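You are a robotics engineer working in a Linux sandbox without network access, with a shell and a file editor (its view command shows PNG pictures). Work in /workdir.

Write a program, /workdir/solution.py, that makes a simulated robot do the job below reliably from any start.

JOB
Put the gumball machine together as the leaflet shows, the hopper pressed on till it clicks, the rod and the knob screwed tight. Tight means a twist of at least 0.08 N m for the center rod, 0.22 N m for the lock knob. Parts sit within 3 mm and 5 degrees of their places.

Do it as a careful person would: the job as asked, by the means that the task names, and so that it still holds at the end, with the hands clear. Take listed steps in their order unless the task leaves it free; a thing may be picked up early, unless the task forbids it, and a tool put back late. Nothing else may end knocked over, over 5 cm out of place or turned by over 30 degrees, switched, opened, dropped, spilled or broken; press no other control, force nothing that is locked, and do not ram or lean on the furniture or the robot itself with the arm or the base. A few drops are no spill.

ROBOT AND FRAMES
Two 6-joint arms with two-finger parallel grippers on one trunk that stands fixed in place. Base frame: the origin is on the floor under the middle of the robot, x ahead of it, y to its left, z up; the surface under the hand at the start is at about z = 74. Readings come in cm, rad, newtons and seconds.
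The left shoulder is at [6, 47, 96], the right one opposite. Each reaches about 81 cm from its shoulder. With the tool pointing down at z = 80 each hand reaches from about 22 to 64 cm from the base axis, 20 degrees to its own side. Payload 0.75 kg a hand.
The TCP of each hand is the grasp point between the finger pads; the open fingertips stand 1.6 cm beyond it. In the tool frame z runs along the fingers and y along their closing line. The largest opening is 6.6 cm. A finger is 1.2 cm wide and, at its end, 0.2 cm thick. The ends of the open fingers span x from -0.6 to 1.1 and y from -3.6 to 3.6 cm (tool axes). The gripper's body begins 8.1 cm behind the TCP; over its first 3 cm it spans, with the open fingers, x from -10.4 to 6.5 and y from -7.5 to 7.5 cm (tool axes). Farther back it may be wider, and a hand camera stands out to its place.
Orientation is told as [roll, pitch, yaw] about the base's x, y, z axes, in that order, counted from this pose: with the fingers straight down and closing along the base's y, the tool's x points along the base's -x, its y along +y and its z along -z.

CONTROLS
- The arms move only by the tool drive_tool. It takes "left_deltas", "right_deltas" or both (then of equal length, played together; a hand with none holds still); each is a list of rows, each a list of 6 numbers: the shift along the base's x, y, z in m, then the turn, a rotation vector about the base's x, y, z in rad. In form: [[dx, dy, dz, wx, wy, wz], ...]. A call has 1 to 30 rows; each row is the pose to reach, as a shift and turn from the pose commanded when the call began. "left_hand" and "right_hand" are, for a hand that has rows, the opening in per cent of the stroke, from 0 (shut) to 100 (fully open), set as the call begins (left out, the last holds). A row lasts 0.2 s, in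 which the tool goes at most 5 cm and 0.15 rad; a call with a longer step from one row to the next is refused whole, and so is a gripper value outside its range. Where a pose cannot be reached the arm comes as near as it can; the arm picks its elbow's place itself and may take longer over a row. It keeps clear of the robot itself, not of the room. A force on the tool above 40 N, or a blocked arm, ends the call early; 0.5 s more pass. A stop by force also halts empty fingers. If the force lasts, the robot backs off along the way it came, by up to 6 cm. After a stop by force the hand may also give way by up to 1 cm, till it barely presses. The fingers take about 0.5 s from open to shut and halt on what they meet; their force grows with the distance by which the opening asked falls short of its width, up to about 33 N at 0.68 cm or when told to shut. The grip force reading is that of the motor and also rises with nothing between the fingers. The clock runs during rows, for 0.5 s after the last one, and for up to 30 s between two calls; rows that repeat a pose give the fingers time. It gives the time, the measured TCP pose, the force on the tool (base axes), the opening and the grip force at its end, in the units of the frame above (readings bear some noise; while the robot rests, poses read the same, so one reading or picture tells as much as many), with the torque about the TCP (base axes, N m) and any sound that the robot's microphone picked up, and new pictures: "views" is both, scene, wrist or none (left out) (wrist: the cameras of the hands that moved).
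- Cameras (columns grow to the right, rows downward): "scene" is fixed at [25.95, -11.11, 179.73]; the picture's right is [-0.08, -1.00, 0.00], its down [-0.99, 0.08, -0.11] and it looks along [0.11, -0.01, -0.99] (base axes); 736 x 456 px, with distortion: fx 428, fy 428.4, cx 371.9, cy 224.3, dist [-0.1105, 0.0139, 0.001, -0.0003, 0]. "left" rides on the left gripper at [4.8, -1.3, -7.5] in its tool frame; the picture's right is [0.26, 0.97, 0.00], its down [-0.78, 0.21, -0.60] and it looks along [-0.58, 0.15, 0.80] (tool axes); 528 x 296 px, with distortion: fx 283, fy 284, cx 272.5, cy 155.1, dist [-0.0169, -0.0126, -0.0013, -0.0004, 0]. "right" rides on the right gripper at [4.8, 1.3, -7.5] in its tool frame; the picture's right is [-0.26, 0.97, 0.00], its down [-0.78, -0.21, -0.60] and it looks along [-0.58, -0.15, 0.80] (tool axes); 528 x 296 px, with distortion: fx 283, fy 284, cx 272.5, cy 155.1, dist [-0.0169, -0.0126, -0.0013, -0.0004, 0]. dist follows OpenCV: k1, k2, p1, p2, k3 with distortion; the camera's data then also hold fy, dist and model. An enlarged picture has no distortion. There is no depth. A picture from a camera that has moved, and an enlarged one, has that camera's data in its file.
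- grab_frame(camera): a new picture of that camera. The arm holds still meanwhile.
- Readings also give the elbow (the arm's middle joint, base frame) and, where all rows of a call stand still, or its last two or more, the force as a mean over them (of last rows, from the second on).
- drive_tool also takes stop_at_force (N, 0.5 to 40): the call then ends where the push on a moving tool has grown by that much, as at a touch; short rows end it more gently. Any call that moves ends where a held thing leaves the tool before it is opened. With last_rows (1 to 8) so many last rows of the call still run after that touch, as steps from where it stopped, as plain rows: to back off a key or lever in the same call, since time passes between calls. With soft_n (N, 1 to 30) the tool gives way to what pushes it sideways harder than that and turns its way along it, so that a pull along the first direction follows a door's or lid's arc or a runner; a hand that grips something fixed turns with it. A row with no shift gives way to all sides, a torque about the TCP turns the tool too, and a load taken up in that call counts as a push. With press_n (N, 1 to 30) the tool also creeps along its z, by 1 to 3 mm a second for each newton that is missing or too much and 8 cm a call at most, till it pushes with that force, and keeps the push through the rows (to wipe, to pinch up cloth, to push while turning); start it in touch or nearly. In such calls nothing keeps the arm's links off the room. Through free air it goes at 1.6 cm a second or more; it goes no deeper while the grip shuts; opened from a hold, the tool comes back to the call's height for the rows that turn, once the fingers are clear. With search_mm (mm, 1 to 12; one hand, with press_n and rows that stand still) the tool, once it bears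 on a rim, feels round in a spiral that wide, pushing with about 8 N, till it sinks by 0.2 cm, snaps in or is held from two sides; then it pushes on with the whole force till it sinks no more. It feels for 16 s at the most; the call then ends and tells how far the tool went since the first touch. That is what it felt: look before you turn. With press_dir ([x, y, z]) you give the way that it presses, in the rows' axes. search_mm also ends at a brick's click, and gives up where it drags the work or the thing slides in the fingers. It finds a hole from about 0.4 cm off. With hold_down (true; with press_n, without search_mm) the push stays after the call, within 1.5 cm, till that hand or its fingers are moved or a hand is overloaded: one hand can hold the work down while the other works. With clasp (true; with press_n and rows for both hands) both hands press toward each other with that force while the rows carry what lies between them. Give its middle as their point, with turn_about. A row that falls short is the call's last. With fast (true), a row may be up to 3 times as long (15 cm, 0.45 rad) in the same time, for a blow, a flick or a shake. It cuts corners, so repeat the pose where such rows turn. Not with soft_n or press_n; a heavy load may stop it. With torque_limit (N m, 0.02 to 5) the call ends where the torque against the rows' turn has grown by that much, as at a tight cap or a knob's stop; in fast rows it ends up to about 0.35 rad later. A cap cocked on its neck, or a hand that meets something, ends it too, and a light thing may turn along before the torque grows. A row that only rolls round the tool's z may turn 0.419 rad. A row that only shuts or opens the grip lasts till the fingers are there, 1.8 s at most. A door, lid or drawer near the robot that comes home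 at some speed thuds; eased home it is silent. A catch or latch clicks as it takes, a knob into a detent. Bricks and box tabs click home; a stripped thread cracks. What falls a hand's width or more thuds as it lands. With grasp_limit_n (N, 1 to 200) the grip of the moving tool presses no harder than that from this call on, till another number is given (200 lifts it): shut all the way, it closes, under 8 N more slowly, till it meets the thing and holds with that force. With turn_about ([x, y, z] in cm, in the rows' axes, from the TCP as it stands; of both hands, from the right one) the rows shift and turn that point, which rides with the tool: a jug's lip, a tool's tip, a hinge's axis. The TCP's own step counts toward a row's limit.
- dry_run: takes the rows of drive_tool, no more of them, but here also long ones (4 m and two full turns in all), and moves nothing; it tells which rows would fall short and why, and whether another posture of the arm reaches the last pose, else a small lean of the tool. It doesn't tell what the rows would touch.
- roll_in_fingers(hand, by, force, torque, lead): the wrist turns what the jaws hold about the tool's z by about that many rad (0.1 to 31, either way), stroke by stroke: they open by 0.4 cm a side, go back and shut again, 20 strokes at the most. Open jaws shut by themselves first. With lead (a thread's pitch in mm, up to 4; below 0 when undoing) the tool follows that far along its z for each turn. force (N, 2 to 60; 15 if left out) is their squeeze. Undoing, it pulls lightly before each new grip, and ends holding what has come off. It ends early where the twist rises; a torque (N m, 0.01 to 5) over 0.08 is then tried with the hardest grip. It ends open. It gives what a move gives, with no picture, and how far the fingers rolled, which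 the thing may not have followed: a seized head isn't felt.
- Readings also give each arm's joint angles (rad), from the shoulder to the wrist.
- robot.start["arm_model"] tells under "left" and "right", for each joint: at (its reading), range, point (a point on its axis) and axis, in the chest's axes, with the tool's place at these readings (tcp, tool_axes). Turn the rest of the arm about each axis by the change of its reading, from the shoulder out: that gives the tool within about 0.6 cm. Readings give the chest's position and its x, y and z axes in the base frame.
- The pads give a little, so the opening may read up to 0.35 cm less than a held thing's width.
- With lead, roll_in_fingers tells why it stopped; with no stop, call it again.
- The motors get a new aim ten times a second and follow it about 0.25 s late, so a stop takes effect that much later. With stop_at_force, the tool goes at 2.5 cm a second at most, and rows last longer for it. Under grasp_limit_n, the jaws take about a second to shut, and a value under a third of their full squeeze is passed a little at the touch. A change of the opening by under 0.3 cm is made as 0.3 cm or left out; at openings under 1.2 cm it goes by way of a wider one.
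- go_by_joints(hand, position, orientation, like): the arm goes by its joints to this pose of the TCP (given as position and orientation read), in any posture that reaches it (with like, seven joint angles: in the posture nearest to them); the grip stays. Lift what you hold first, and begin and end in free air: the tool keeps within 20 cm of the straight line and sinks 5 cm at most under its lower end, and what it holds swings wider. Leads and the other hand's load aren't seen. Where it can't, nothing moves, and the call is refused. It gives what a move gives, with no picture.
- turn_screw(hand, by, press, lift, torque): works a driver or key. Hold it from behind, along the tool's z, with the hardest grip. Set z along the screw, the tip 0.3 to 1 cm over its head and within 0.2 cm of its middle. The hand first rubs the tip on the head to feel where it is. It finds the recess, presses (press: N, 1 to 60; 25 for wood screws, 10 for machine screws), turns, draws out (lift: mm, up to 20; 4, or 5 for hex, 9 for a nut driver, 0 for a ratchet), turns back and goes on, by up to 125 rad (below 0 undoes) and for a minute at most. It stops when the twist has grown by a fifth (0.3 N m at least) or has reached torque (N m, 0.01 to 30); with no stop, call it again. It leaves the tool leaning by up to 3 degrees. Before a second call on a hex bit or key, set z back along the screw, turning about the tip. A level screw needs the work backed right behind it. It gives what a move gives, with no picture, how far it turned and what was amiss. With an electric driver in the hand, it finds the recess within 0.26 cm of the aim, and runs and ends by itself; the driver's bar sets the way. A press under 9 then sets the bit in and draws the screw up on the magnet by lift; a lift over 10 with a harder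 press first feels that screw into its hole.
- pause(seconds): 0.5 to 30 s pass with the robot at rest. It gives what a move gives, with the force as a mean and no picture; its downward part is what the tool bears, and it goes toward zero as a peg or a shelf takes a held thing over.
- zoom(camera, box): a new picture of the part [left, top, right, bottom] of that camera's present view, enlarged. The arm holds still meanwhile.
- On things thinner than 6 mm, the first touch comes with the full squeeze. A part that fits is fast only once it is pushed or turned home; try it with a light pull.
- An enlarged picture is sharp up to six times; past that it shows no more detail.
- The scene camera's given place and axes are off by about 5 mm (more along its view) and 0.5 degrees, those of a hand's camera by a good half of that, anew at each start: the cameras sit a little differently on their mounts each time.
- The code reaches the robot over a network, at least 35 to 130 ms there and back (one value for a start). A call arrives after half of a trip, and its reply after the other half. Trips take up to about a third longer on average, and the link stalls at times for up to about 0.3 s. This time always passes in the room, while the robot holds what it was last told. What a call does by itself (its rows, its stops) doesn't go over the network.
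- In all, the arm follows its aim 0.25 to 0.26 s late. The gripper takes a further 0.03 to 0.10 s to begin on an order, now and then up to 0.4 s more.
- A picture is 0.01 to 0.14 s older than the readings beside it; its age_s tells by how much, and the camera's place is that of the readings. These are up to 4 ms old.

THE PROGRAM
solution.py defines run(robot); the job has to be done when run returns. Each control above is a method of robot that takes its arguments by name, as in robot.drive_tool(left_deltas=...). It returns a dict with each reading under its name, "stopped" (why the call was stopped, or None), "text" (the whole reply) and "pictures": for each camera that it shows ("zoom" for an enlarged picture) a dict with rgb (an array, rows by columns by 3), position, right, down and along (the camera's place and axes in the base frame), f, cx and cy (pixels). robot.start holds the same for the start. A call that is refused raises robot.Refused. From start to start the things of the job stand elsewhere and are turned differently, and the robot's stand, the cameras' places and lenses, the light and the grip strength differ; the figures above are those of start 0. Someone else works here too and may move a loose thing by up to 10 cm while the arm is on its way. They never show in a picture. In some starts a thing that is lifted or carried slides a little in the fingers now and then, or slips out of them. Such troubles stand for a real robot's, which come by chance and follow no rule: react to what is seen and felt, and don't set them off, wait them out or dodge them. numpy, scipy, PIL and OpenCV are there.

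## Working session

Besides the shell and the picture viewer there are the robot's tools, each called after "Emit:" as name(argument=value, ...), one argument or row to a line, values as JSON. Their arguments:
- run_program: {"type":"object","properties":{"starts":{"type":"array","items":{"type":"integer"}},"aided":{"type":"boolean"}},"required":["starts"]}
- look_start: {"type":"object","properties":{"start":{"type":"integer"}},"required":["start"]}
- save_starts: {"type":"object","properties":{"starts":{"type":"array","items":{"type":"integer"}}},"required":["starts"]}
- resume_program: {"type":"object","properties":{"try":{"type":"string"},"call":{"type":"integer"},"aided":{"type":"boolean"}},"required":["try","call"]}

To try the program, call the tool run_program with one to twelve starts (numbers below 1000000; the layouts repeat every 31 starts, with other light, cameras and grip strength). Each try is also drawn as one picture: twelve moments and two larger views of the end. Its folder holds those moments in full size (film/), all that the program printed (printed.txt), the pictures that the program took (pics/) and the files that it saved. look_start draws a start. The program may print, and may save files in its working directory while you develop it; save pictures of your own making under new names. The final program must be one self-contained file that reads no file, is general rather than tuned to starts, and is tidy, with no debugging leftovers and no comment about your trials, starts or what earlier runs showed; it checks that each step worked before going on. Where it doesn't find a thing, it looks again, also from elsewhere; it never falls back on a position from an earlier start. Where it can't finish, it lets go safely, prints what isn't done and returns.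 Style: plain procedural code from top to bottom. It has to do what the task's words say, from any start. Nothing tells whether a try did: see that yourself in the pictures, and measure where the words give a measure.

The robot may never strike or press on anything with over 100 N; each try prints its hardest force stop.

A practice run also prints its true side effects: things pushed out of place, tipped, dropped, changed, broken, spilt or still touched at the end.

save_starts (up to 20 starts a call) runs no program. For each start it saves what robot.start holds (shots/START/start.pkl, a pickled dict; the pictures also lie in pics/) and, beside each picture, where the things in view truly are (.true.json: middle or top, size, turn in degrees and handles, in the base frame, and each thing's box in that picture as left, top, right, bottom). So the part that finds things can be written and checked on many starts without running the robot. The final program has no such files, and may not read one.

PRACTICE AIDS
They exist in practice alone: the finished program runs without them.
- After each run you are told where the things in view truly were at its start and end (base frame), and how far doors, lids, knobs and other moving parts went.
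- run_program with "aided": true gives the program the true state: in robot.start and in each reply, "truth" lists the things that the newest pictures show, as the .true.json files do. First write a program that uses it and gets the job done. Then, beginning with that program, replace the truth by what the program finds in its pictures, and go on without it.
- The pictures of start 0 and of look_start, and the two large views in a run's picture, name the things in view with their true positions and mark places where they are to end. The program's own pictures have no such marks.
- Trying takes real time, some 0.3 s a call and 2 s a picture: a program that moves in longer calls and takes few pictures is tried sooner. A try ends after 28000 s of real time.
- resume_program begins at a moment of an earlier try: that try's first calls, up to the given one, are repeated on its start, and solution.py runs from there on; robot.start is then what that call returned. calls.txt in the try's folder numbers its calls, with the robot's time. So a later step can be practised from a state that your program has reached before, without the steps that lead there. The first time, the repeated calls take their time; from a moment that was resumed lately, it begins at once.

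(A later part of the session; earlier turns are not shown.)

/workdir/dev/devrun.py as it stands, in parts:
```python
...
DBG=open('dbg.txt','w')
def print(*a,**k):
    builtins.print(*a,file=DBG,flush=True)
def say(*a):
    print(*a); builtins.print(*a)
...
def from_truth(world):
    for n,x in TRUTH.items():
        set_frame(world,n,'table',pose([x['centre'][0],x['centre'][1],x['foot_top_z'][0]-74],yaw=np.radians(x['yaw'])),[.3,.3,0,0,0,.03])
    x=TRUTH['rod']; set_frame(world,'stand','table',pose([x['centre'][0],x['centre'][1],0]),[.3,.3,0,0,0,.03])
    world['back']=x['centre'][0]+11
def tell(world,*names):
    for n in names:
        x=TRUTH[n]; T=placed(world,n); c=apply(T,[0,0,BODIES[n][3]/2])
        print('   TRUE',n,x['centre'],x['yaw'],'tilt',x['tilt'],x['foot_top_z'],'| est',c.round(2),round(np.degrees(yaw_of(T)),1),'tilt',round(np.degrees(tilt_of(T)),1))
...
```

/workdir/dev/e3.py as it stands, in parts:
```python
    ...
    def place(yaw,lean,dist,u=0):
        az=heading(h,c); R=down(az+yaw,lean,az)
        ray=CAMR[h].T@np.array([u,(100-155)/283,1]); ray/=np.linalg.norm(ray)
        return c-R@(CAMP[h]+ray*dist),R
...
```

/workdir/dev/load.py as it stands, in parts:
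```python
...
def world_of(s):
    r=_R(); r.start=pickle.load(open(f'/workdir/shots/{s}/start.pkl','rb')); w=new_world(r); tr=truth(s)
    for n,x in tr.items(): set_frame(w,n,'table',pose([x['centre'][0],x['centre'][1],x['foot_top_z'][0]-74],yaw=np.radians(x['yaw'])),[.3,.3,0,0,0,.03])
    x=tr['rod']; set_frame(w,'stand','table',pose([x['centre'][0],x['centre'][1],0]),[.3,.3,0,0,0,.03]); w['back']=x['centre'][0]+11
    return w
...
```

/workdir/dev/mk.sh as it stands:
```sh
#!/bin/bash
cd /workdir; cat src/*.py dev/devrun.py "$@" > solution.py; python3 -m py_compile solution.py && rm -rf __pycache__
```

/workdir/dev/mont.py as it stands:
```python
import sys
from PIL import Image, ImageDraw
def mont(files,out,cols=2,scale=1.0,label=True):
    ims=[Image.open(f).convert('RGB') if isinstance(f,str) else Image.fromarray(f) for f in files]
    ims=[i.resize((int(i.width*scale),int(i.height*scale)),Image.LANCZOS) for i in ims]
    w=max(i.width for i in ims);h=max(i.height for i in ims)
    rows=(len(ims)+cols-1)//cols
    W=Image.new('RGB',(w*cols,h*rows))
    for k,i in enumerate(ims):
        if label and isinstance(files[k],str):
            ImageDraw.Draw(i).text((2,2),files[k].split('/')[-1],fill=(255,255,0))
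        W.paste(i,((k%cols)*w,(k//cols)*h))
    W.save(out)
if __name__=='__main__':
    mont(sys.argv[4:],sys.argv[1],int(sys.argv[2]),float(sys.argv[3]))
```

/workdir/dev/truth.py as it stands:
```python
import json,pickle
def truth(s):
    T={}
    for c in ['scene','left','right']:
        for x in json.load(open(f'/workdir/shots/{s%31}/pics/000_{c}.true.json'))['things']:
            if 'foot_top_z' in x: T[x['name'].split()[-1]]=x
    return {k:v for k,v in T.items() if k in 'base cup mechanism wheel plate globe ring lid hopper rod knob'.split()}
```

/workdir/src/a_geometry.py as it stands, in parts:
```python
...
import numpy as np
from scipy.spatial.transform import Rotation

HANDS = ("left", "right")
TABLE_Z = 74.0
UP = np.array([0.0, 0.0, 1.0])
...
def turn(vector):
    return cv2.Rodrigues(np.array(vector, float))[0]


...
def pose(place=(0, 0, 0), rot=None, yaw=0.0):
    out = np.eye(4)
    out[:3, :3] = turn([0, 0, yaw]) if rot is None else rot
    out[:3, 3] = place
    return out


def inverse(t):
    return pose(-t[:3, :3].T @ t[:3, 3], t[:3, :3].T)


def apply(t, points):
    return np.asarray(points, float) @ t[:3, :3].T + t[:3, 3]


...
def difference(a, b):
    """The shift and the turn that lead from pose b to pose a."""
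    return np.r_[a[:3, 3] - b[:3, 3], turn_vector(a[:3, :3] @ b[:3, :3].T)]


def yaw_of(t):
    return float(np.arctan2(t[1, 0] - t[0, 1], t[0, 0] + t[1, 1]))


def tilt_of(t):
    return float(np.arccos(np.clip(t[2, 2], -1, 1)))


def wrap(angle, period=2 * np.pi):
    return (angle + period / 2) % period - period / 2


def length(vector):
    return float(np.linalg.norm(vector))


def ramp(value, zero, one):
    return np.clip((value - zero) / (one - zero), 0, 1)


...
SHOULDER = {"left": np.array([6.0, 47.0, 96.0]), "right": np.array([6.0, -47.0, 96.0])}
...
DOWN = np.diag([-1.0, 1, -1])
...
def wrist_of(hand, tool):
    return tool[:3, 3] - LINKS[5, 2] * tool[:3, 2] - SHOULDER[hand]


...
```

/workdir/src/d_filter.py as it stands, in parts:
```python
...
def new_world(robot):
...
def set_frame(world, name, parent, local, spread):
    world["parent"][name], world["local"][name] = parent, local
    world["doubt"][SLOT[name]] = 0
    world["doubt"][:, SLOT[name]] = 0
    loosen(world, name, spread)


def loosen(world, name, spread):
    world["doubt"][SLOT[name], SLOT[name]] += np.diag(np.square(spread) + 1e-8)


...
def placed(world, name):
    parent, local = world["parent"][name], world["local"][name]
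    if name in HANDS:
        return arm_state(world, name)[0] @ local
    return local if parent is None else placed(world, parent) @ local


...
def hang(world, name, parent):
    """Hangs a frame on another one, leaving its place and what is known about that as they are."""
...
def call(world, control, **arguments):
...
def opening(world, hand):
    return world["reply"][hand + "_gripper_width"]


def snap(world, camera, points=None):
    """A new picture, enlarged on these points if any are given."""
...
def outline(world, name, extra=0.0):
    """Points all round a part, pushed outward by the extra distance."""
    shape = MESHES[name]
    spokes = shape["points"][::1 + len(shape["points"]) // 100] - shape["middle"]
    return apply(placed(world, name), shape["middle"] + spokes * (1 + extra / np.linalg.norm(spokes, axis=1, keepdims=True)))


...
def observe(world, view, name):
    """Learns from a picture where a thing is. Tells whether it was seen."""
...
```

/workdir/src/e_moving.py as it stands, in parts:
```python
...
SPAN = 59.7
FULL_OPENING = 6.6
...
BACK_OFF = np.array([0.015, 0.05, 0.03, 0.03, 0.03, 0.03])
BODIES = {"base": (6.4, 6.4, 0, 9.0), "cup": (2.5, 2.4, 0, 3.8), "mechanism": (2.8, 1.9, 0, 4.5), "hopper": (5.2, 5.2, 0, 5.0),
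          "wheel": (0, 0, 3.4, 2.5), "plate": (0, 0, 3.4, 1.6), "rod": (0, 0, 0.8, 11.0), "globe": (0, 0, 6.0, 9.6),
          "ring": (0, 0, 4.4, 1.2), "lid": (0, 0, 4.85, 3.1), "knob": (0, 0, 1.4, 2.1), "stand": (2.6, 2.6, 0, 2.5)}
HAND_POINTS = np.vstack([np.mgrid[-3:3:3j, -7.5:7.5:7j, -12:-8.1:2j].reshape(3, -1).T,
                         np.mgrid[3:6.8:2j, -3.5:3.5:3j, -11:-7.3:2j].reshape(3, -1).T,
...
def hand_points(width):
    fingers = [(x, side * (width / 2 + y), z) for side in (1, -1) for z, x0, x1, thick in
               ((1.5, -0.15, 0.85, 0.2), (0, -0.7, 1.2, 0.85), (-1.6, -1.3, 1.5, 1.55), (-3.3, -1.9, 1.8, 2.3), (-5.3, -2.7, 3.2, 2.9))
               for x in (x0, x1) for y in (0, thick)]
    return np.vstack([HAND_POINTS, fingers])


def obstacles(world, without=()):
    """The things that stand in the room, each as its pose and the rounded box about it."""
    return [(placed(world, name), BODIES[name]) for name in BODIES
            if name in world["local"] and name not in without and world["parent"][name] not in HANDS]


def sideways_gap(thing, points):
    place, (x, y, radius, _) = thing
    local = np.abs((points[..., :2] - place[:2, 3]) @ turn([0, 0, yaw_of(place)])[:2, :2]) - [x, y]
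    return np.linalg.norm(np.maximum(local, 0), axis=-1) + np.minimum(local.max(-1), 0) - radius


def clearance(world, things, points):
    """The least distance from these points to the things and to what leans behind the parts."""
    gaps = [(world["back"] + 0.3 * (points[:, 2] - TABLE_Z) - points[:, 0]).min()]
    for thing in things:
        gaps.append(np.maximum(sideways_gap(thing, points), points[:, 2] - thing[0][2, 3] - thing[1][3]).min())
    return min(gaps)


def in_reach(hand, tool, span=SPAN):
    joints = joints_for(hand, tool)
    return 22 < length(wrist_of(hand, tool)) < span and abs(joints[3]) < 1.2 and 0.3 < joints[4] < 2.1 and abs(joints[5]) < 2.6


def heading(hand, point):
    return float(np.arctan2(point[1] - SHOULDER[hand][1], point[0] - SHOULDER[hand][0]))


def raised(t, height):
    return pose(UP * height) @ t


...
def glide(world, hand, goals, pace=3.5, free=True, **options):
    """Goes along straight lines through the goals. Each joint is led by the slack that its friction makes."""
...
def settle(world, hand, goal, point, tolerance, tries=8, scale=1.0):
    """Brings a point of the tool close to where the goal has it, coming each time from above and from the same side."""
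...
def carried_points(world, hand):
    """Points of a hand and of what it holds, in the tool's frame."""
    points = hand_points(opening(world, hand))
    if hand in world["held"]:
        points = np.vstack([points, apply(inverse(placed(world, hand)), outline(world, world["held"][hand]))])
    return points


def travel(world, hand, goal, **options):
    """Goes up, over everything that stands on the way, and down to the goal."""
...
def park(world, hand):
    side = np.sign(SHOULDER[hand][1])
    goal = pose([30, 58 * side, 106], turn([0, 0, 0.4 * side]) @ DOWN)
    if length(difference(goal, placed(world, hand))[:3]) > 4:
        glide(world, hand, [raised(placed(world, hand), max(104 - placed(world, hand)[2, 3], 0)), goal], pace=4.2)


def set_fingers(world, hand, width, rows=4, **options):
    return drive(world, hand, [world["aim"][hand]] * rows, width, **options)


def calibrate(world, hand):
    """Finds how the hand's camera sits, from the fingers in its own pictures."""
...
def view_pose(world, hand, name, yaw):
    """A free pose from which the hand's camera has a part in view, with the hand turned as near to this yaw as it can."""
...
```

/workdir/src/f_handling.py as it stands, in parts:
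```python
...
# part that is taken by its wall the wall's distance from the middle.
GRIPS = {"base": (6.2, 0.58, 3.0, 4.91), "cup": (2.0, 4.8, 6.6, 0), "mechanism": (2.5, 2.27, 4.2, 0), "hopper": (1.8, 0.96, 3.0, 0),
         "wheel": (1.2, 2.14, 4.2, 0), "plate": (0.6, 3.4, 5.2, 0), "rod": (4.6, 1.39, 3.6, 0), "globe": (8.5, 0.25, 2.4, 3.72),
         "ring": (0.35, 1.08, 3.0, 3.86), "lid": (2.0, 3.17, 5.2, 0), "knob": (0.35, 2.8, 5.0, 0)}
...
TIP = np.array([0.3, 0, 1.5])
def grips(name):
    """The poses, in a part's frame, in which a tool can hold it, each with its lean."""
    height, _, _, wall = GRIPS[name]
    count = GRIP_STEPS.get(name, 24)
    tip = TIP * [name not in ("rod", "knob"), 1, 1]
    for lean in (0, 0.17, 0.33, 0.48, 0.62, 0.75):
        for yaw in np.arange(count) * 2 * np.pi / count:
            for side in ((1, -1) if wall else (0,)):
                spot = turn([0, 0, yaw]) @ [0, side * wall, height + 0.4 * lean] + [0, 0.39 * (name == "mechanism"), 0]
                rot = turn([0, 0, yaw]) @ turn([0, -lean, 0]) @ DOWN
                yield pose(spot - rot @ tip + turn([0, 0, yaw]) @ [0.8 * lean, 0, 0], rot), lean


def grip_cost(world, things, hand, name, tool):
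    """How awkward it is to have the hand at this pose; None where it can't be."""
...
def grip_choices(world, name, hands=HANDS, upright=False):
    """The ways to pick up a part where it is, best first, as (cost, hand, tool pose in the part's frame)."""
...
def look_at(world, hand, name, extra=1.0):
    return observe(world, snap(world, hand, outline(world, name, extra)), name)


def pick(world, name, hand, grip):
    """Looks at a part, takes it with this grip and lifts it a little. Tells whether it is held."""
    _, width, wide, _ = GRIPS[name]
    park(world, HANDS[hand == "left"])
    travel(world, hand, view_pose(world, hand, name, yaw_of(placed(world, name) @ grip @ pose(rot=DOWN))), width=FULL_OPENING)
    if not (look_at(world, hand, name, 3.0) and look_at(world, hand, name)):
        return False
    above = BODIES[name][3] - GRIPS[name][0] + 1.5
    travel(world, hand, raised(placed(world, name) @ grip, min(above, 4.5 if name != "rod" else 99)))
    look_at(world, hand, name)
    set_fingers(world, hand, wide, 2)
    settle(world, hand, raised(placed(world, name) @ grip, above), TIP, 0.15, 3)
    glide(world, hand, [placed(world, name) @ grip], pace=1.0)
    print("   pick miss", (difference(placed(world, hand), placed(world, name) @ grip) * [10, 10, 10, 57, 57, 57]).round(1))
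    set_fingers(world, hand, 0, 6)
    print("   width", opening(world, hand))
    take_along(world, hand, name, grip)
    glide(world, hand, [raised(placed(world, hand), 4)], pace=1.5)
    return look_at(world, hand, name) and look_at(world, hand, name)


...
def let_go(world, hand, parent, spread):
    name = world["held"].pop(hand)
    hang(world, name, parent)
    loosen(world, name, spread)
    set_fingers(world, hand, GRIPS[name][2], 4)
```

View /tmp/a.png

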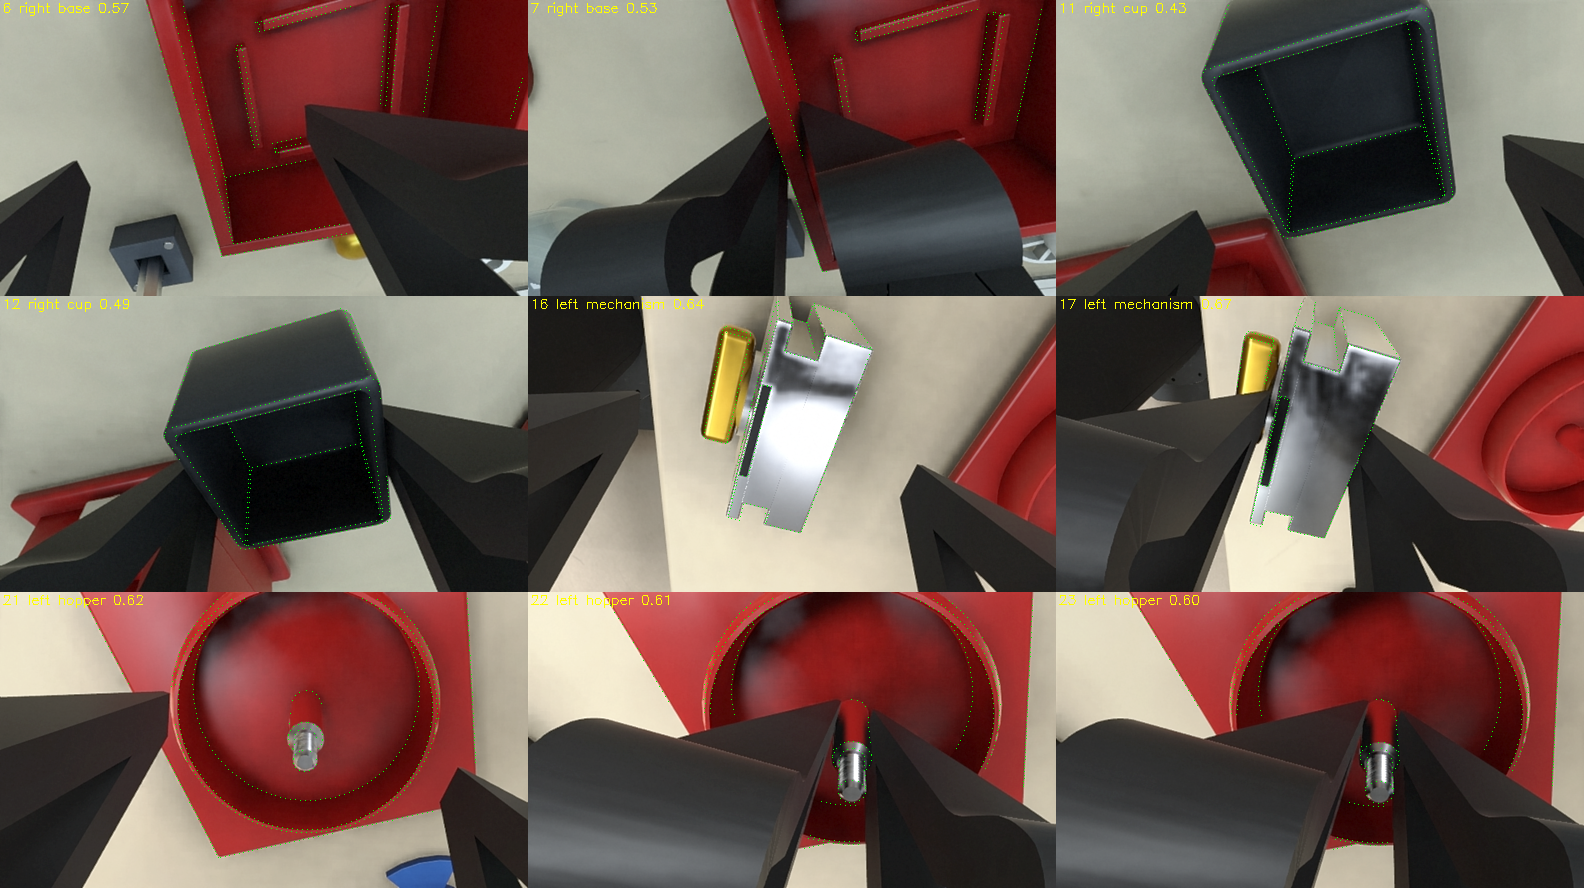

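```bash
cd /workdir && python3 - <<'EOF'
s=open('src/e_moving.py').read()
s=s.replace('''BODIES = {"base": (6.4, 6.4, 0, 9.0), "cup"''','''BODIES = {"base": (5.0, 5.0, 0.3, 9.0), "cup"''')
s=s.replace('''    return [(placed(world, name), BODIES[name]) for name in BODIES
            if name in world["local"] and name not in without and world["parent"][name] not in HANDS]''','''    return [(placed(world, name), body) for name, body in list(BODIES.items()) + [("base", PLINTH)]
            if name in world["local"] and name not in without and world["parent"][name] not in HANDS]''')
s=s.replace('HAND_POINTS =','PLINTH = (6.4, 6.4, 0, 1.1)\nHAND_POINTS =',1)
open('src/e_moving.py','w').write(s)
s=open('src/f_handling.py').read()
s=s.replace('"mechanism": (2.5, 2.27, 4.2, 0)','"mechanism": (3.3, 2.27, 4.2, 0)')
open('src/f_handling.py','w').write(s)
EOF
cat > dev/x2.py <<'EOF'
def main(robot):
    world=new_world(robot); from_truth(world)
    for h in HANDS: park(world,h)
    calibrate(world,'right'); hand='right'; name='base'
    for shift in ([-8,-3,0],[6,8,0]):
        shift=np.array(shift,float); B=placed(world,name)
        ch=[c for c in grip_choices(world,name,['right'])]
        _,hand,grip=min(ch,key=lambda c:c[0]-.3*(B[:3,:3]@c[2][:3,3])@shift/length(shift))
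        travel(world, hand, view_pose(world, hand, name, yaw_of(placed(world, name) @ grip @ pose(rot=DOWN))), width=FULL_OPENING)
        look_at(world, hand, name, 3.0)
        travel(world,hand,raised(placed(world,name)@grip,4.5),width=3.0); look_at(world,hand,name)
        glide(world, hand, [placed(world, name) @ grip], pace=1.5); set_fingers(world,hand,0,6)
        hang(world,name,hand); T0=placed(world,hand)
        for k in (1,2,3,4):
            r=glide(world,hand,[pose(shift*k/4+UP*.5)@placed(world,hand)] if 0 else [pose(shift*k/4)@T0],pace=1.0,free=False)
            loosen(world,name,[.2,.2,.2,.03,.03,.03]); look_at(world,hand,name); say(r['right_ft_force'],r['right_moment'],(difference(placed(world,hand),T0)*[1,1,1,57,57,57]).round(1)); tell(world,name)
        hang(world,name,'table'); set_fingers(world,hand,3.0); glide(world,hand,[raised(placed(world,hand),6)])
        T=world['local'][name]; set_frame(world,name,'table',pose(T[:3,3]*[1,1,0],yaw=yaw_of(T)),[.3,.3,0,0,0,.05])
    T0=placed(world,'base'); travel(world,hand,raised(T0@grip,4.5)); look_at(world,hand,name); glide(world, hand, [placed(world, name) @ grip], pace=1.5); set_fingers(world,hand,0,6);T0=placed(world,hand)
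    for k in (1,2,3,4):
        r=glide(world,hand,[pose([0,2*k,0])@T0],pace=1.0,free=False)
    set_fingers(world,hand,3.0); glide(world,hand,[raised(placed(world,hand),8)])
EOF
dev/mk.sh dev/x2.py
```

```text
(no output)
```

Emit:
run_program(
  starts=[7],
  aided=true,
)

```text
start 7: the program ran to its end; ended at 74 s after 49 calls; force stops 0; side effects: none; picture: runs/012_start7/film.png
truly, at the start (base frame, cm): machine base middle [45.3, -9.2, 78.5], turned -180.0 degrees; coin cup middle [32.0, -19.3, 75.9], turned 37.0 degrees; coin mechanism middle [44.9, 8.3, 76.2], turned 177.0 degrees; candy wheel middle [65.5, 4.1, 75.2], turned 86.0 degrees; brush plate middle [52.7, 11.9, 74.8], turned 90.0 degrees; globe middle [47.0, -44.4, 78.8], turned -177.0 degrees; sealing ring middle [30.6, 8.0, 74.6], turned 131.0 degrees; machine lid middle [31.2, -42.0, 75.5], turned -152.0 degrees; hopper middle [63.5, -17.2, 76.5], turned 167.0 degrees; center rod middle [58.3, -27.5, 79.9], turned 90.0 degrees; lock knob middle [42.5, -21.2, 75.0], turned 57.0 degrees
truly, at the end (base frame, cm): machine base middle [38.1, -12.1, 78.5], turned -179.0 degrees; coin cup middle [30.1, -20.5, 75.9], turned 45.0 degrees; coin mechanism middle [44.9, 8.3, 76.2], turned 177.0 degrees; candy wheel middle [65.5, 4.1, 75.2], turned 86.0 degrees; brush plate middle [52.7, 11.9, 74.8], turned 90.0 degrees; globe middle [47.0, -44.4, 78.8], turned -177.0 degrees; sealing ring middle [30.6, 8.0, 74.6], turned 131.0 degrees; machine lid middle [31.2, -42.0, 75.5], turned -152.0 degrees; hopper middle [63.5, -17.2, 76.5], turned 167.0 degrees; center rod middle [58.3, -27.5, 79.9], turned 90.0 degrees; lock knob middle [42.5, -21.2, 75.0], turned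 57.0 degrees; green tray middle [51.6, 44.5, 75.4], turned -90.0 degrees
[11.0, 7.7, -1.2] [-0.04, 0.29, 0.09] [-1.3 -0.7  0.   0.1 -1.2  0. ]
[9.7, 5.2, -0.9] [-0.2, 0.29, 0.16] [-3.3 -1.5  0.   0.4 -1.1  0. ]
[10.2, 6.4, -2.2] [-0.15, 0.33, 0.15] [-5.5 -2.3  0.   0.4 -1.  -0.1]
[9.8, 5.2, -1.9] [-0.25, 0.29, 0.13] [-7.5 -3.   0.1  0.2 -0.9 -0.1]
[-3.4, -3.9, 0.1] [0.09, -0.06, -0.03] [ 1.5  2.1  0.1  0.1  0.3 -0.1]
[-3.1, -5.3, 0.5] [0.08, -0.07, 0.0] [ 3.   3.9 -0.1  0.2  0.3 -0. ]
[-4.7, -5.7, 1.2] [0.07, -0.02, -0.01] [ 4.6  5.8 -0.1  0.1  0.2  0.3]
[2.0, 2.0, 1.2] [-0.04, 0.04, 0.04] [ 4.9  6.6 -0.3 -0.1  0.2  0.2]
```

```bash
cd /workdir && cat runs/012*/dbg.txt | cut -c1-200
```

```text
   obs0 #4 right right n163 m0.88 s2 [-3.   2.8  1.   0.1  0.  -0.1]
   obs1 #6 right right n175 m0.80 s1 [ 0.1 -0.  -0.1 -0.  -0.   0. ]
   obs2 #9 right base n547 m0.70 s2 [-1.1  2.4  1.4  1.2  0.5 -0.3]
   obs3 #11 right base n572 m0.67 s5 [ 1.2 -1.   0.9 -0.1  0.   0.1]
   obs4 #15 right base n422 m0.53 s1 [ 1.7  0.4 -0.3 -0.3  1.   0.7]
[11.0, 7.7, -1.2] [-0.04, 0.29, 0.09] [-1.3 -0.7  0.   0.1 -1.2  0. ]
   TRUE base [44.3, -9.8, 78.5] -179.0 tilt 0 [74.0, 83.0] | est [44.39 -9.97 78.6 ] -179.2 tilt 0.3
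   obs5 #17 right base n422 m0.52 s0 [ 0.   0.1 -0.  -0.2 -0.   0.1]
[9.7, 5.2, -0.9] [-0.2, 0.29, 0.16] [-3.3 -1.5  0.   0.4 -1.1  0. ]
   TRUE base [42.3, -10.6, 78.5] -179.0 tilt 0 [74.0, 83.0] | est [ 42.38 -10.75  78.6 ] -179.1 tilt 0.2
   obs6 #19 right base n419 m0.53 s0 [ 0.1  0.9 -0.2 -0.5 -0.2 -0.2]
[10.2, 6.4, -2.2] [-0.15, 0.33, 0.15] [-5.5 -2.3  0.   0.4 -1.  -0.1]
   TRUE base [40.1, -11.4, 78.5] -179.0 tilt 0 [74.0, 83.0] | est [ 40.2  -11.44  78.58] -179.5 tilt 0.7
   obs7 #21 right base n412 m0.54 s0 [ 0.1  0.1  0.1  0.1 -0.2  0.1]
[9.8, 5.2, -1.9] [-0.25, 0.29, 0.13] [-7.5 -3.   0.1  0.2 -0.9 -0.1]
   TRUE base [38.1, -12.1, 78.5] -179.0 tilt 0 [74.0, 83.0] | est [ 38.2  -12.17  78.59] -179.5 tilt 0.8
   obs8 #25 right base n572 m0.64 s2 [-0.  -1.7 -0.5 -0.4 -0.   0.1]
   obs9 #27 right base n555 m0.60 s3 [-0.3 -0.4  1.  -0.1  0.2  0.1]
   obs10 #31 right base n315 m0.22 s8 [ 0.2 -1.7  3.3 -2.2 -0.1  1.9]
[-3.4, -3.9, 0.1] [0.09, -0.06, -0.03] [ 1.5  2.1  0.1  0.1  0.3 -0.1]
   TRUE base [38.1, -12.1, 78.5] -179.0 tilt 0 [74.0, 83.0] | est [ 39.69 -10.13  78.58] -179.5 tilt 0.3
   obs11 #33 right base n366 m0.17 s5 [ 5.9 -3.9 -0.6  2.2  3.3  0.4]
[-3.1, -5.3, 0.5] [0.08, -0.07, 0.0] [ 3.   3.9 -0.1  0.2  0.3 -0. ]
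   TRUE base [38.1, -12.1, 78.5] -179.0 tilt 0 [74.0, 83.0] | est [41.18 -8.27 78.42] -179.5 tilt 0.4
   obs12 #35 right base n377 m0.20 s8 [ -0.3 -10.1   4.8   2.7  -0.8   1.5]
[-4.7, -5.7, 1.2] [0.07, -0.02, -0.01] [ 4.6  5.8 -0.1  0.1  0.2  0.3]
   TRUE base [38.1, -12.1, 78.5] -179.0 tilt 0 [74.0, 83.0] | est [42.85 -6.44 78.42] -179.2 tilt 0.2
   obs13 #37 right base n360 m0.17 s7 [ -3.  -11.2   2.7   6.7  -0.4   0.8]
[2.0, 2.0, 1.2] [-0.04, 0.04, 0.04] [ 4.9  6.6 -0.3 -0.1  0.2  0.2]
   TRUE base [38.1, -12.1, 78.5] -179.0 tilt 0 [74.0, 83.0] | est [43.16 -5.61 78.22] -179.2 tilt 0.2
   obs14 #41 right base n592 m0.13 s6 [ 3.  -7.9  0.1 -0.  -0.  -0.3]
cpu 2 calls 49
```

```bash
cd /workdir && python3 - <<'EOF'
s=open('src/f_handling.py').read()
s=s.replace('''                rot = turn([0, 0, yaw]) @ turn([0, -lean, 0]) @ DOWN
                yield pose(''','''                rot = turn([0, 0, yaw]) @ turn([0, -lean, 0]) @ DOWN
                if name != "base" or spot[1] > -1:
                    yield pose(''')
s+='''# ---------------------------------------------------------------- making room and bringing things within reach

WORK_REACH = 51.5


def footprint(name, place):
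    """Points round the outside of a part as it stands at this place."""
    x, y, radius, _ = PLINTH if name == "base" else BODIES[name]
    angles = (np.arange(24) + 0.5) * np.pi / 12
    ways = np.column_stack([np.cos(angles), np.sin(angles), np.zeros(24)])
    return apply(place, np.clip(ways * 1.6, -1, 1) * [x, y, 0] + ways * radius)


def mark_out(world):
    """Takes the area that the parts span as the place to work in."""
    points = np.vstack([footprint(name, placed(world, name)) for name in BODIES])
    world["area"] = ConvexHull(points[:, :2]).equations
    world["back"] = max(points[:, 0].max() + 1.5, placed(world, "stand")[0, 3] + 9)


def inside_area(world, points):
    return -(points[..., :2] @ world["area"][:, :2].T + world["area"][:, 2]).max(-1)


def spot_grid():
    return np.mgrid[20:72:1.25, -55:35:1.25, TABLE_Z:TABLE_Z + 1].reshape(3, -1).T


def from_shoulder(points):
    return np.linalg.norm(points[..., :2] - SHOULDER["right"][:2], axis=-1)


def plan_site(world):
    """Where to slide the base so that the right hand can work upright over it, and which parts lie in its way."""
    base, sites = placed(world, "base"), spot_grid()
    rim = footprint("base", base) - base[:3, 3]
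    sites = sites[(from_shoulder(sites) < WORK_REACH - 0.7) & (inside_area(world, sites[:, None] + rim).min(1) > -1.0)]
    shares = np.linspace(0, 1, 15)[:, None, None]
    shifts = shares * (sites - base[:3, 3])[:, None]  .swapaxes(0, 1)
    cost = 0.12 * np.linalg.norm(sites - base[:3, 3], axis=1) + 0.15 * np.abs(from_shoulder(sites) - 48)
    gaps = {}
    for name in BODIES:
        if name not in ("base", "rod") and world["parent"][name] == "table":
            gaps[name] = sideways_gap((base, PLINTH), footprint(name, placed(world, name)) - shifts[3:, :, None]).min((0, 2))
            cost += (gaps[name] < 1.2) * {"stand": 100, "globe": 6, "hopper": 4}.get(name, 3) + 0.5 * ramp(gaps[name], 4, 1)
    best = cost.argmin()
    return sites[best], [name for name in gaps if gaps[name][best] < 1.2]


'''.replace("[:, None]  .swapaxes(0, 1)","")
open('src/f_handling.py','w').write(s)
s=open('src/a_geometry.py').read()
s=s.replace("from scipy.spatial.transform","from scipy.spatial import ConvexHull\nfrom scipy.spatial.transform")
open('src/a_geometry.py','w').write(s)
EOF
cat > /tmp/t.py <<'EOF'
exec(open('/workdir/dev/load.py').read())
for s in range(31):
    w=world_of(s); mark_out(w); b=placed(w,'base')[:3,3]
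    site,bl=plan_site(w)
    txt=''
    for n in GRIPS:
        ch=grip_choices(w,n)
        if not ch: txt+=' %s:NONE'%n
        elif not grip_choices(w,n,['right'],True): txt+=' %s:%s%d'%(n[:4],ch[0][1][0],round(np.degrees(tilt_of(ch[0][2]@pose(rot=DOWN)))))
    print(s,'D%.0f'%from_shoulder(b),site[:2],'%.0f'%length(site-b),bl,'back %.0f'%(w['back']-placed(w,'rod')[0,3]),txt)
EOF
python3 /tmp/t.py
```

```text
0 D50 [ 40.  -12.5] 2 [] back 10  mech:l0 hopp:l10 whee:l43 plat:l0 knob:r36
1 D59 [ 45.  -17.5] 11 ['wheel'] back 10  mech:l0 hopp:l10 plat:l0 knob:NONE
2 D58 [ 45. -15.] 9 [] back 12  cup:r10 mech:l0 hopp:l0 plat:l36 knob:NONE
3 D55 [ 46.25 -17.5 ] 6 [] back 10  hopp:l0 wheel:NONE plat:l19 knob:NONE
4 D53 [ 40. -10.] 4 [] back 12  cup:l0 mech:l0 hopp:l0 whee:l28 plat:r28 knob:l0
5 D70 [35.   -8.75] 22 ['ring'] back 13  base:l0 cup:l0 mech:l0 hopp:l0 whee:l43 plat:l28 rod:r19 knob:l0
6 D55 [ 41.25 -13.75] 7 [] back 9  mech:l0 hopp:l0 whee:l19 plat:l19 rod:r10 knob:l0
7 D55 [37.5 -7.5] 8 [] back 13  mech:l0 hopp:r19 wheel:NONE plat:l0
8 D51 [ 46.25 -17.5 ] 1 [] back 10  mech:l0 hopp:l0 whee:r36 plat:l10 knob:r36
9 D59 [ 40. -10.] 9 ['ring'] back 9  cup:NONE mech:l0 hopp:l0 rod:r10
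10 D51 [ 45.  -17.5] 2 [] back 12  mechanism:NONE hopp:l0 plat:l36
11 D76 [ 43.75 -16.25] 32 ['cup', 'mechanism'] back 9  base:l0 cup:r19 mech:l0 hopp:l0 plat:l0 rod:r28 knob:l0
12 D51 [ 45. -15.] 1 [] back 14  mech:l0 hopp:l19 whee:l36 plat:r19
13 D58 [ 46.25 -16.25] 7 ['wheel'] back 9  base:r10 cup:l0 mech:l0 plat:l19
14 D54 [ 46.25 -16.25] 3 [] back 9  mech:l28 hopp:l0 whee:l36 plat:l0Traceback (most recent call last):
  File "/tmp/t.py", line 3, in <module>
    w=world_of(s); mark_out(w); b=placed(w,'base')[:3,3]
                   ~~~~~~~~^^^
  File "/workdir/src/f_handling.py", line 103, in mark_out
    points = np.vstack([footprint(name, placed(world, name)) for name in BODIES])
                                        ~~~~~~^^^^^^^^^^^^^
  File "/workdir/src/d_filter.py", line 46, in placed
    parent, local = world["parent"][name], world["local"][name]
                    ~~~~~~~~~~~~~~~^^^^^^
KeyError: 'knob'
```

```bash
cd /workdir && python3 - <<'EOF'
s=open('src/f_handling.py').read()
s=s.replace('''    print("   pick miss", (difference(placed(world, hand), placed(world, name) @ grip) * [10, 10, 10, 57, 57, 57]).round(1))
''','''    print("   pick miss", (difference(placed(world, hand), placed(world, name) @ grip) * [10, 10, 10, 57, 57, 57]).round(1))  # DBG
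''').replace('''    print("   width", opening(world, hand))
''','''    print("   width", opening(world, hand))  # DBG
''')
s+='''def plan_relay(world, name, lane=()):
    """A way to pick up a part and a free place for it from which the right hand can fit it."""
    things, spots = obstacles(world, [name]) + list(lane), spot_grid()
    size = length(footprint(name, pose()).max(0)) if BODIES[name][0] else BODIES[name][2]
    gaps = np.min([sideways_gap(thing, spots) for thing in things], axis=0) - size
    from_base = np.linalg.norm(spots[:, :2] - placed(world, "base")[:2, 3], axis=1)
    costs = 2 * ramp(gaps, 6, 1) + 2 * ramp(from_base, 19, 11) + ramp(from_shoulder(spots), 52, 58) + 0.02 * np.abs(spots[:, 1])
    usable = (gaps > 1.0) & (inside_area(world, spots) > min(size, 4.5) - 1) & (from_shoulder(spots) < 57.5)
    spots = spots[usable][np.argsort(costs[usable])]
    costs, tried, best = np.sort(costs[usable]), [], None
    for cost, hand, grip in grip_choices(world, name):
        kind = (hand, round(grip[2, 2], 2))
        if tried.count(kind) >= 2 or best and cost > best[0]:
            continue
        tried.append(kind)
        reach = np.linalg.norm(spots[:, :2] - SHOULDER[hand][:2], axis=1) < 57.5 + 21 * np.sqrt(1 - min(grip[2, 2] ** 2, 1))
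        for spot, spot_cost in list(zip(spots[reach], costs[reach]))[:60:4]:
            for swing in (0, 0.4, -0.4, 0.9, -0.9):
                place = pose(spot, yaw=heading(hand, spot) + swing - yaw_of(grip @ pose(rot=DOWN)))
                there = grip_cost(world, things, hand, name, place @ grip)
                if there is not None and (best is None or cost + there + spot_cost < best[0]) and plan_fitting(world, name, place, True):
                    best = (cost + there + spot_cost, hand, grip, place)
    return best and best[1:]


def tool_for(world, hand, place):
    """The tool's pose that has the held part at this place."""
    return place @ inverse(world["local"][world["held"][hand]])


def stand_on_table(world, name, spread):
    place = world["local"][name]
    set_frame(world, name, "table", pose(place[:3, 3] * [1, 1, 0], yaw=yaw_of(place)), [spread, spread, 0, 0, 0, 0.2 * spread])


def put_down(world, hand, place):
    name = world["held"][hand]
    travel(world, hand, tool_for(world, hand, raised(place, 3)))
    loosen(world, name, [0.05, 0.05, 0.05, 0.01, 0.01, 0.01])
    look_at(world, hand, name)
    settle(world, hand, tool_for(world, hand, raised(place, 0.3)), TIP, 0.3, 2)
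    glide(world, hand, [tool_for(world, hand, raised(place, -0.25))], pace=0.3, free=False)
    let_go(world, hand, "table", np.zeros(6))
    stand_on_table(world, name, 0.3)
    glide(world, hand, [raised(placed(world, hand), BODIES[name][3] - GRIPS[name][0] + 2.5)], pace=1.5)


'''
open('src/f_handling.py','w').write(s)
EOF
cat > src/g_fitting.py <<'EOF'
# ---------------------------------------------------------------- fitting the parts

# For each part: its place in the base's frame, in how many turns it fits there, and how far it slides in.
SEATS = {"cup": ((0, 0.73, 4.19), 2, 0.55), "mechanism": ((0, -4.91, 4.48), 1, 4.5), "hopper": ((0, 0, 8.36), 4, 0.65),
         "wheel": ((0, 0, 9.44), 6, 3.95), "plate": ((0, 0, 10.33), 3, 1.65), "rod": ((0, 0, 12.03), 12, 1.35),
         "globe": ((0, 0, 9.44), 12, 1.85), "ring": ((0, 0, 18.26), 12, 0.8), "lid": ((0, 0, 19.0), 12, 4.0),
         "knob": ((0, 0, 22.0), 12, 1.0)}


def plan_fitting(world, name, place, any_will_do=False):
    """An upright grip for the right hand on a part at this place, and the seat in the base's frame that goes with it."""
    spot, count, _ = SEATS[name]
    base, things, best = placed(world, "base"), obstacles(world, [name]), None
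    top = SEATS["rod"][0][2] + 12 if name in ("globe", "lid", "knob") else spot[2] + 5
    for grip, lean in grips(name):
        if lean:
            break
        here = grip_cost(world, things, "right", name, place @ grip)
        if here is None or best and here > best[0]:
            continue
        for yaw in np.arange(count) * 2 * np.pi / count:
            tool = raised(base @ pose(spot, yaw=yaw) @ grip, top - spot[2])
            if in_reach("right", tool, SPAN + 1):
                cost = here + 0.4 * abs(wrap(yaw_of(tool @ pose(rot=DOWN)) - 0.3)) + 0.3 * max(length(wrist_of("right", tool)) - 56, 0)
                if best is None or cost < best[0]:
                    best = (cost, grip, pose(spot, yaw=yaw))
        if best and any_will_do:
            break
    return best and best[1:]


def watch_pose(world, target):
    """A pose of the left hand, clear of the right one, whose camera sees this point from the side."""
    things, points = obstacles(world), hand_points(FULL_OPENING)
    other = apply(placed(world, "right"), carried_points(world, "right"))
    choices = [(abs(wrap(way + np.pi / 2)) + distance / 10 + 2 * abs(lean - 0.45), way, lean, distance)
               for way in heading("left", target) + np.linspace(-0.6, 0.6, 9) for lean in (0.45, 0.3, 0.15) for distance in (32, 36, 40, 45)]
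    for _, way, lean, distance in sorted(choices):
        rot = turn([0, 0, way]) @ turn([0, -lean, 0]) @ DOWN
        tool = pose(target - rot @ (world["mount"]["left"][:3, 3] + distance * np.array([-0.62, 0.08, 0.78])), rot)
        spots = apply(tool, points)
        if in_reach("left", tool, SPAN - 1) and clearance(world, things, spots) > 3 and np.linalg.norm(spots[:, None] - other, axis=2).min() > 8:
            return tool
    return None


def machine(world):
    return ["base"] + [name for name in SEATS if world["parent"][name] == "base"]


def watch(world, camera, names):
    """Measures several parts in one picture. Gives the names of those that were seen."""
    view = snap(world, camera, np.vstack([outline(world, name, 0.7) for name in names]))
    return [name for name in names if observe(world, view, name)]


EOF
cat > dev/x3.py <<'EOF'
def rel(world,name,seat):
    return (difference(inverse(placed(world,'base'))@placed(world,name),seat)*[10,10,10,57,57,57]).round(1)
def true_rel(name):
    b,x=TRUTH['base'],TRUTH[name]; d=turn([0,0,-np.radians(b['yaw'])])@(np.array(x['centre'])-b['centre'])
    return 'true rel %s foot %.1f yaw %.0f tilt %d base %s %s'%(d[:2].round(2),x['foot_top_z'][0]-74,wrap(x['yaw']-b['yaw'],360),x['tilt'],b['centre'][:2],b['yaw'])
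def fetch(world,name):
    plan=plan_fitting(world,name,placed(world,name))
    if not plan:
        hand,grip,place=plan_relay(world,name); print('relay',name,hand,place[:3,3],round(np.degrees(tilt_of(grip@pose(rot=DOWN)))))
        assert pick(world,name,hand,grip); put_down(world,hand,place); tell(world,name)
        plan=plan_fitting(world,name,placed(world,name))
    grip,seat=plan
    assert pick(world,name,'right',grip); tell(world,name)
    return seat
def hover(world,name,seat):
    entry=SEATS[name][2]; B=lambda:placed(world,'base')
    top=max(entry+2,max(placed(world,n)[2,3]+BODIES[n][3] for n in machine(world))+1-(B()@seat)[2,3])
    travel(world,'right',tool_for(world,'right',raised(B()@seat,top)))
    W=watch_pose(world,(B()@seat)[:3,3]+UP*entry); travel(world,'left',W)
    loosen(world,name,[.05,.05,.05,.01,.01,.01])
    names=machine(world)+[name]
    watch(world,'left',names); watch(world,'right',names[::-1]); print(' hover',rel(world,name,seat),true_rel(name))
    glide(world,'right',[tool_for(world,'right',raised(B()@seat,entry+1))],pace=1.5)
    for k in range(2):
        foot=world['local'][name][:3,3]
        ok=settle(world,'right',tool_for(world,'right',raised(B()@seat,entry+.35)),foot,.06,8,SCALE.get(name,1))
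        a=rel(world,name,seat); watch(world,'left',names); watch(world,'right',names[::-1]); print(' settled',ok,a,rel(world,name,seat),true_rel(name))
SCALE={'cup':.7}
def lower(world,name,seat,to,pace=.5):
    r=glide(world,'right',[tool_for(world,'right',raised(placed(world,'base')@seat,to))],pace=pace,free=False)
    a=rel(world,name,seat); loosen(world,name,[.05,.05,.05,.015,.015,.015]); watch(world,'left',machine(world)+[name]); watch(world,'right',[name])
    print(' lowered to',to,a,rel(world,name,seat),true_rel(name),r['right_ft_force'])
def release(world,name,seat):
    let_go(world,'right','base',[.05,.05,.1,.02,.02,.02]); glide(world,'right',[raised(placed(world,'right'),BODIES[name][3]-GRIPS[name][0]+3)],pace=1.5)
    watch(world,'left',machine(world)); watch(world,'right',machine(world)); say(name,'released',rel(world,name,seat),true_rel(name))
def main(robot):
    world=new_world(robot)
    for h in HANDS: park(world,h)
    call(world,'grab_frame',camera='scene'); from_truth(world); mark_out(world)
    for h in HANDS: calibrate(world,h)
    for h in HANDS:
        travel(world,h,view_pose(world,h,'base',heading(h,placed(world,'base')[:3,3]))); look_at(world,h,'base',3); park(world,h)
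    for name in ['cup','mechanism','hopper','wheel','plate']:
        print('=====',name); seat=fetch(world,name); hover(world,name,seat); e=SEATS[name][2]
        lower(world,name,seat,max(e-.5,-.3))
        if e>1: lower(world,name,seat,-.3,1.0)
        if name=='hopper':
            for to in(-1,-2,-3): lower(world,name,seat,to)
            lower(world,name,seat,0)
        release(world,name,seat)
EOF
dev/mk.sh dev/x3.py
```

```text
(no output)
```

Emit:
run_program(
  starts=[8],
  aided=true,
)

```text
start 8: the program ran to its end; ended at 474 s after 318 calls; force stops 0; side effects: none; picture: runs/013_start8/film.png
truly, at the start (base frame, cm): machine base middle [46.7, -16.3, 78.5], turned -91.0 degrees; coin cup middle [35.6, -6.9, 75.9], turned -178.0 degrees; coin mechanism middle [29.0, 11.3, 76.2], turned -101.0 degrees; candy wheel middle [63.8, -5.4, 75.2], turned -75.0 degrees; brush plate middle [53.9, 8.7, 74.8], turned 17.0 degrees; globe middle [56.4, -44.5, 78.8], turned 139.0 degrees; sealing ring middle [32.3, -23.5, 74.6], turned -44.0 degrees; machine lid middle [39.2, -41.7, 75.5], turned 56.0 degrees; hopper middle [41.8, 9.2, 76.5], turned 164.0 degrees; center rod middle [58.3, -27.5, 79.9], turned 90.0 degrees; lock knob middle [60.7, -13.8, 75.0], turned -14.0 degrees
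truly, at the end (base frame, cm): machine base middle [46.8, -16.3, 78.5], turned -91.0 degrees; coin cup middle [47.5, -16.4, 80.1], turned -91.0 degrees; coin mechanism middle [41.7, -16.2, 80.7], turned -91.0 degrees; candy wheel middle [46.8, -16.3, 84.9], turned -91.0 degrees; brush plate middle [46.6, -16.4, 85.3], turned -92.0 degrees; globe middle [56.4, -44.5, 78.8], turned 139.0 degrees; sealing ring middle [32.3, -23.5, 74.6], turned -44.0 degrees; machine lid middle [39.2, -41.7, 75.5], turned 56.0 degrees; hopper middle [46.8, -16.3, 85.0], turned 89.0 degrees; center rod middle [58.3, -27.5, 79.9], turned 90.0 degrees; lock knob middle [60.7, -13.8, 75.0], turned -14.0 degrees; gumball machine leaflet middle [80.5, -12.8, 87.3], turned -88.0 degrees; price flag middle [68.8, 39.0, 78.8], turned -90.0 degrees
cup released [ 1.6 -0.4 -1.2  0.1 -0.4 -0.5] true rel [0.09 0.6 ] foot 4.2 yaw 0 tilt 0 base [46.8, -16.3] -91.0
mechanism released [ 0.7 -0.5 -0.  -1.2 -1.1  0.2] true rel [-0.01 -5.2 ] foot 4.4 yaw 0 tilt 0 base [46.8, -16.3] -91.0
hopper released [-1.2 -0.7  2.2 -0.5 -0.2 -0.4] true rel [0. 0.] foot 8.5 yaw -180 tilt 0 base [46.8, -16.3] -91.0
wheel released [-1.6 -1.   2.7  0.2 -0.5 -0.4] true rel [-0.1 -0. ] foot 9.6 yaw 0 tilt 0 base [46.8, -16.3] -91.0
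plate released [-0.1  0.5  3.1 -0.1 -0.4  0.8] true rel [ 0.1 -0.2] foot 10.5 yaw -1 tilt 0 base [46.8, -16.3] -91.0
```

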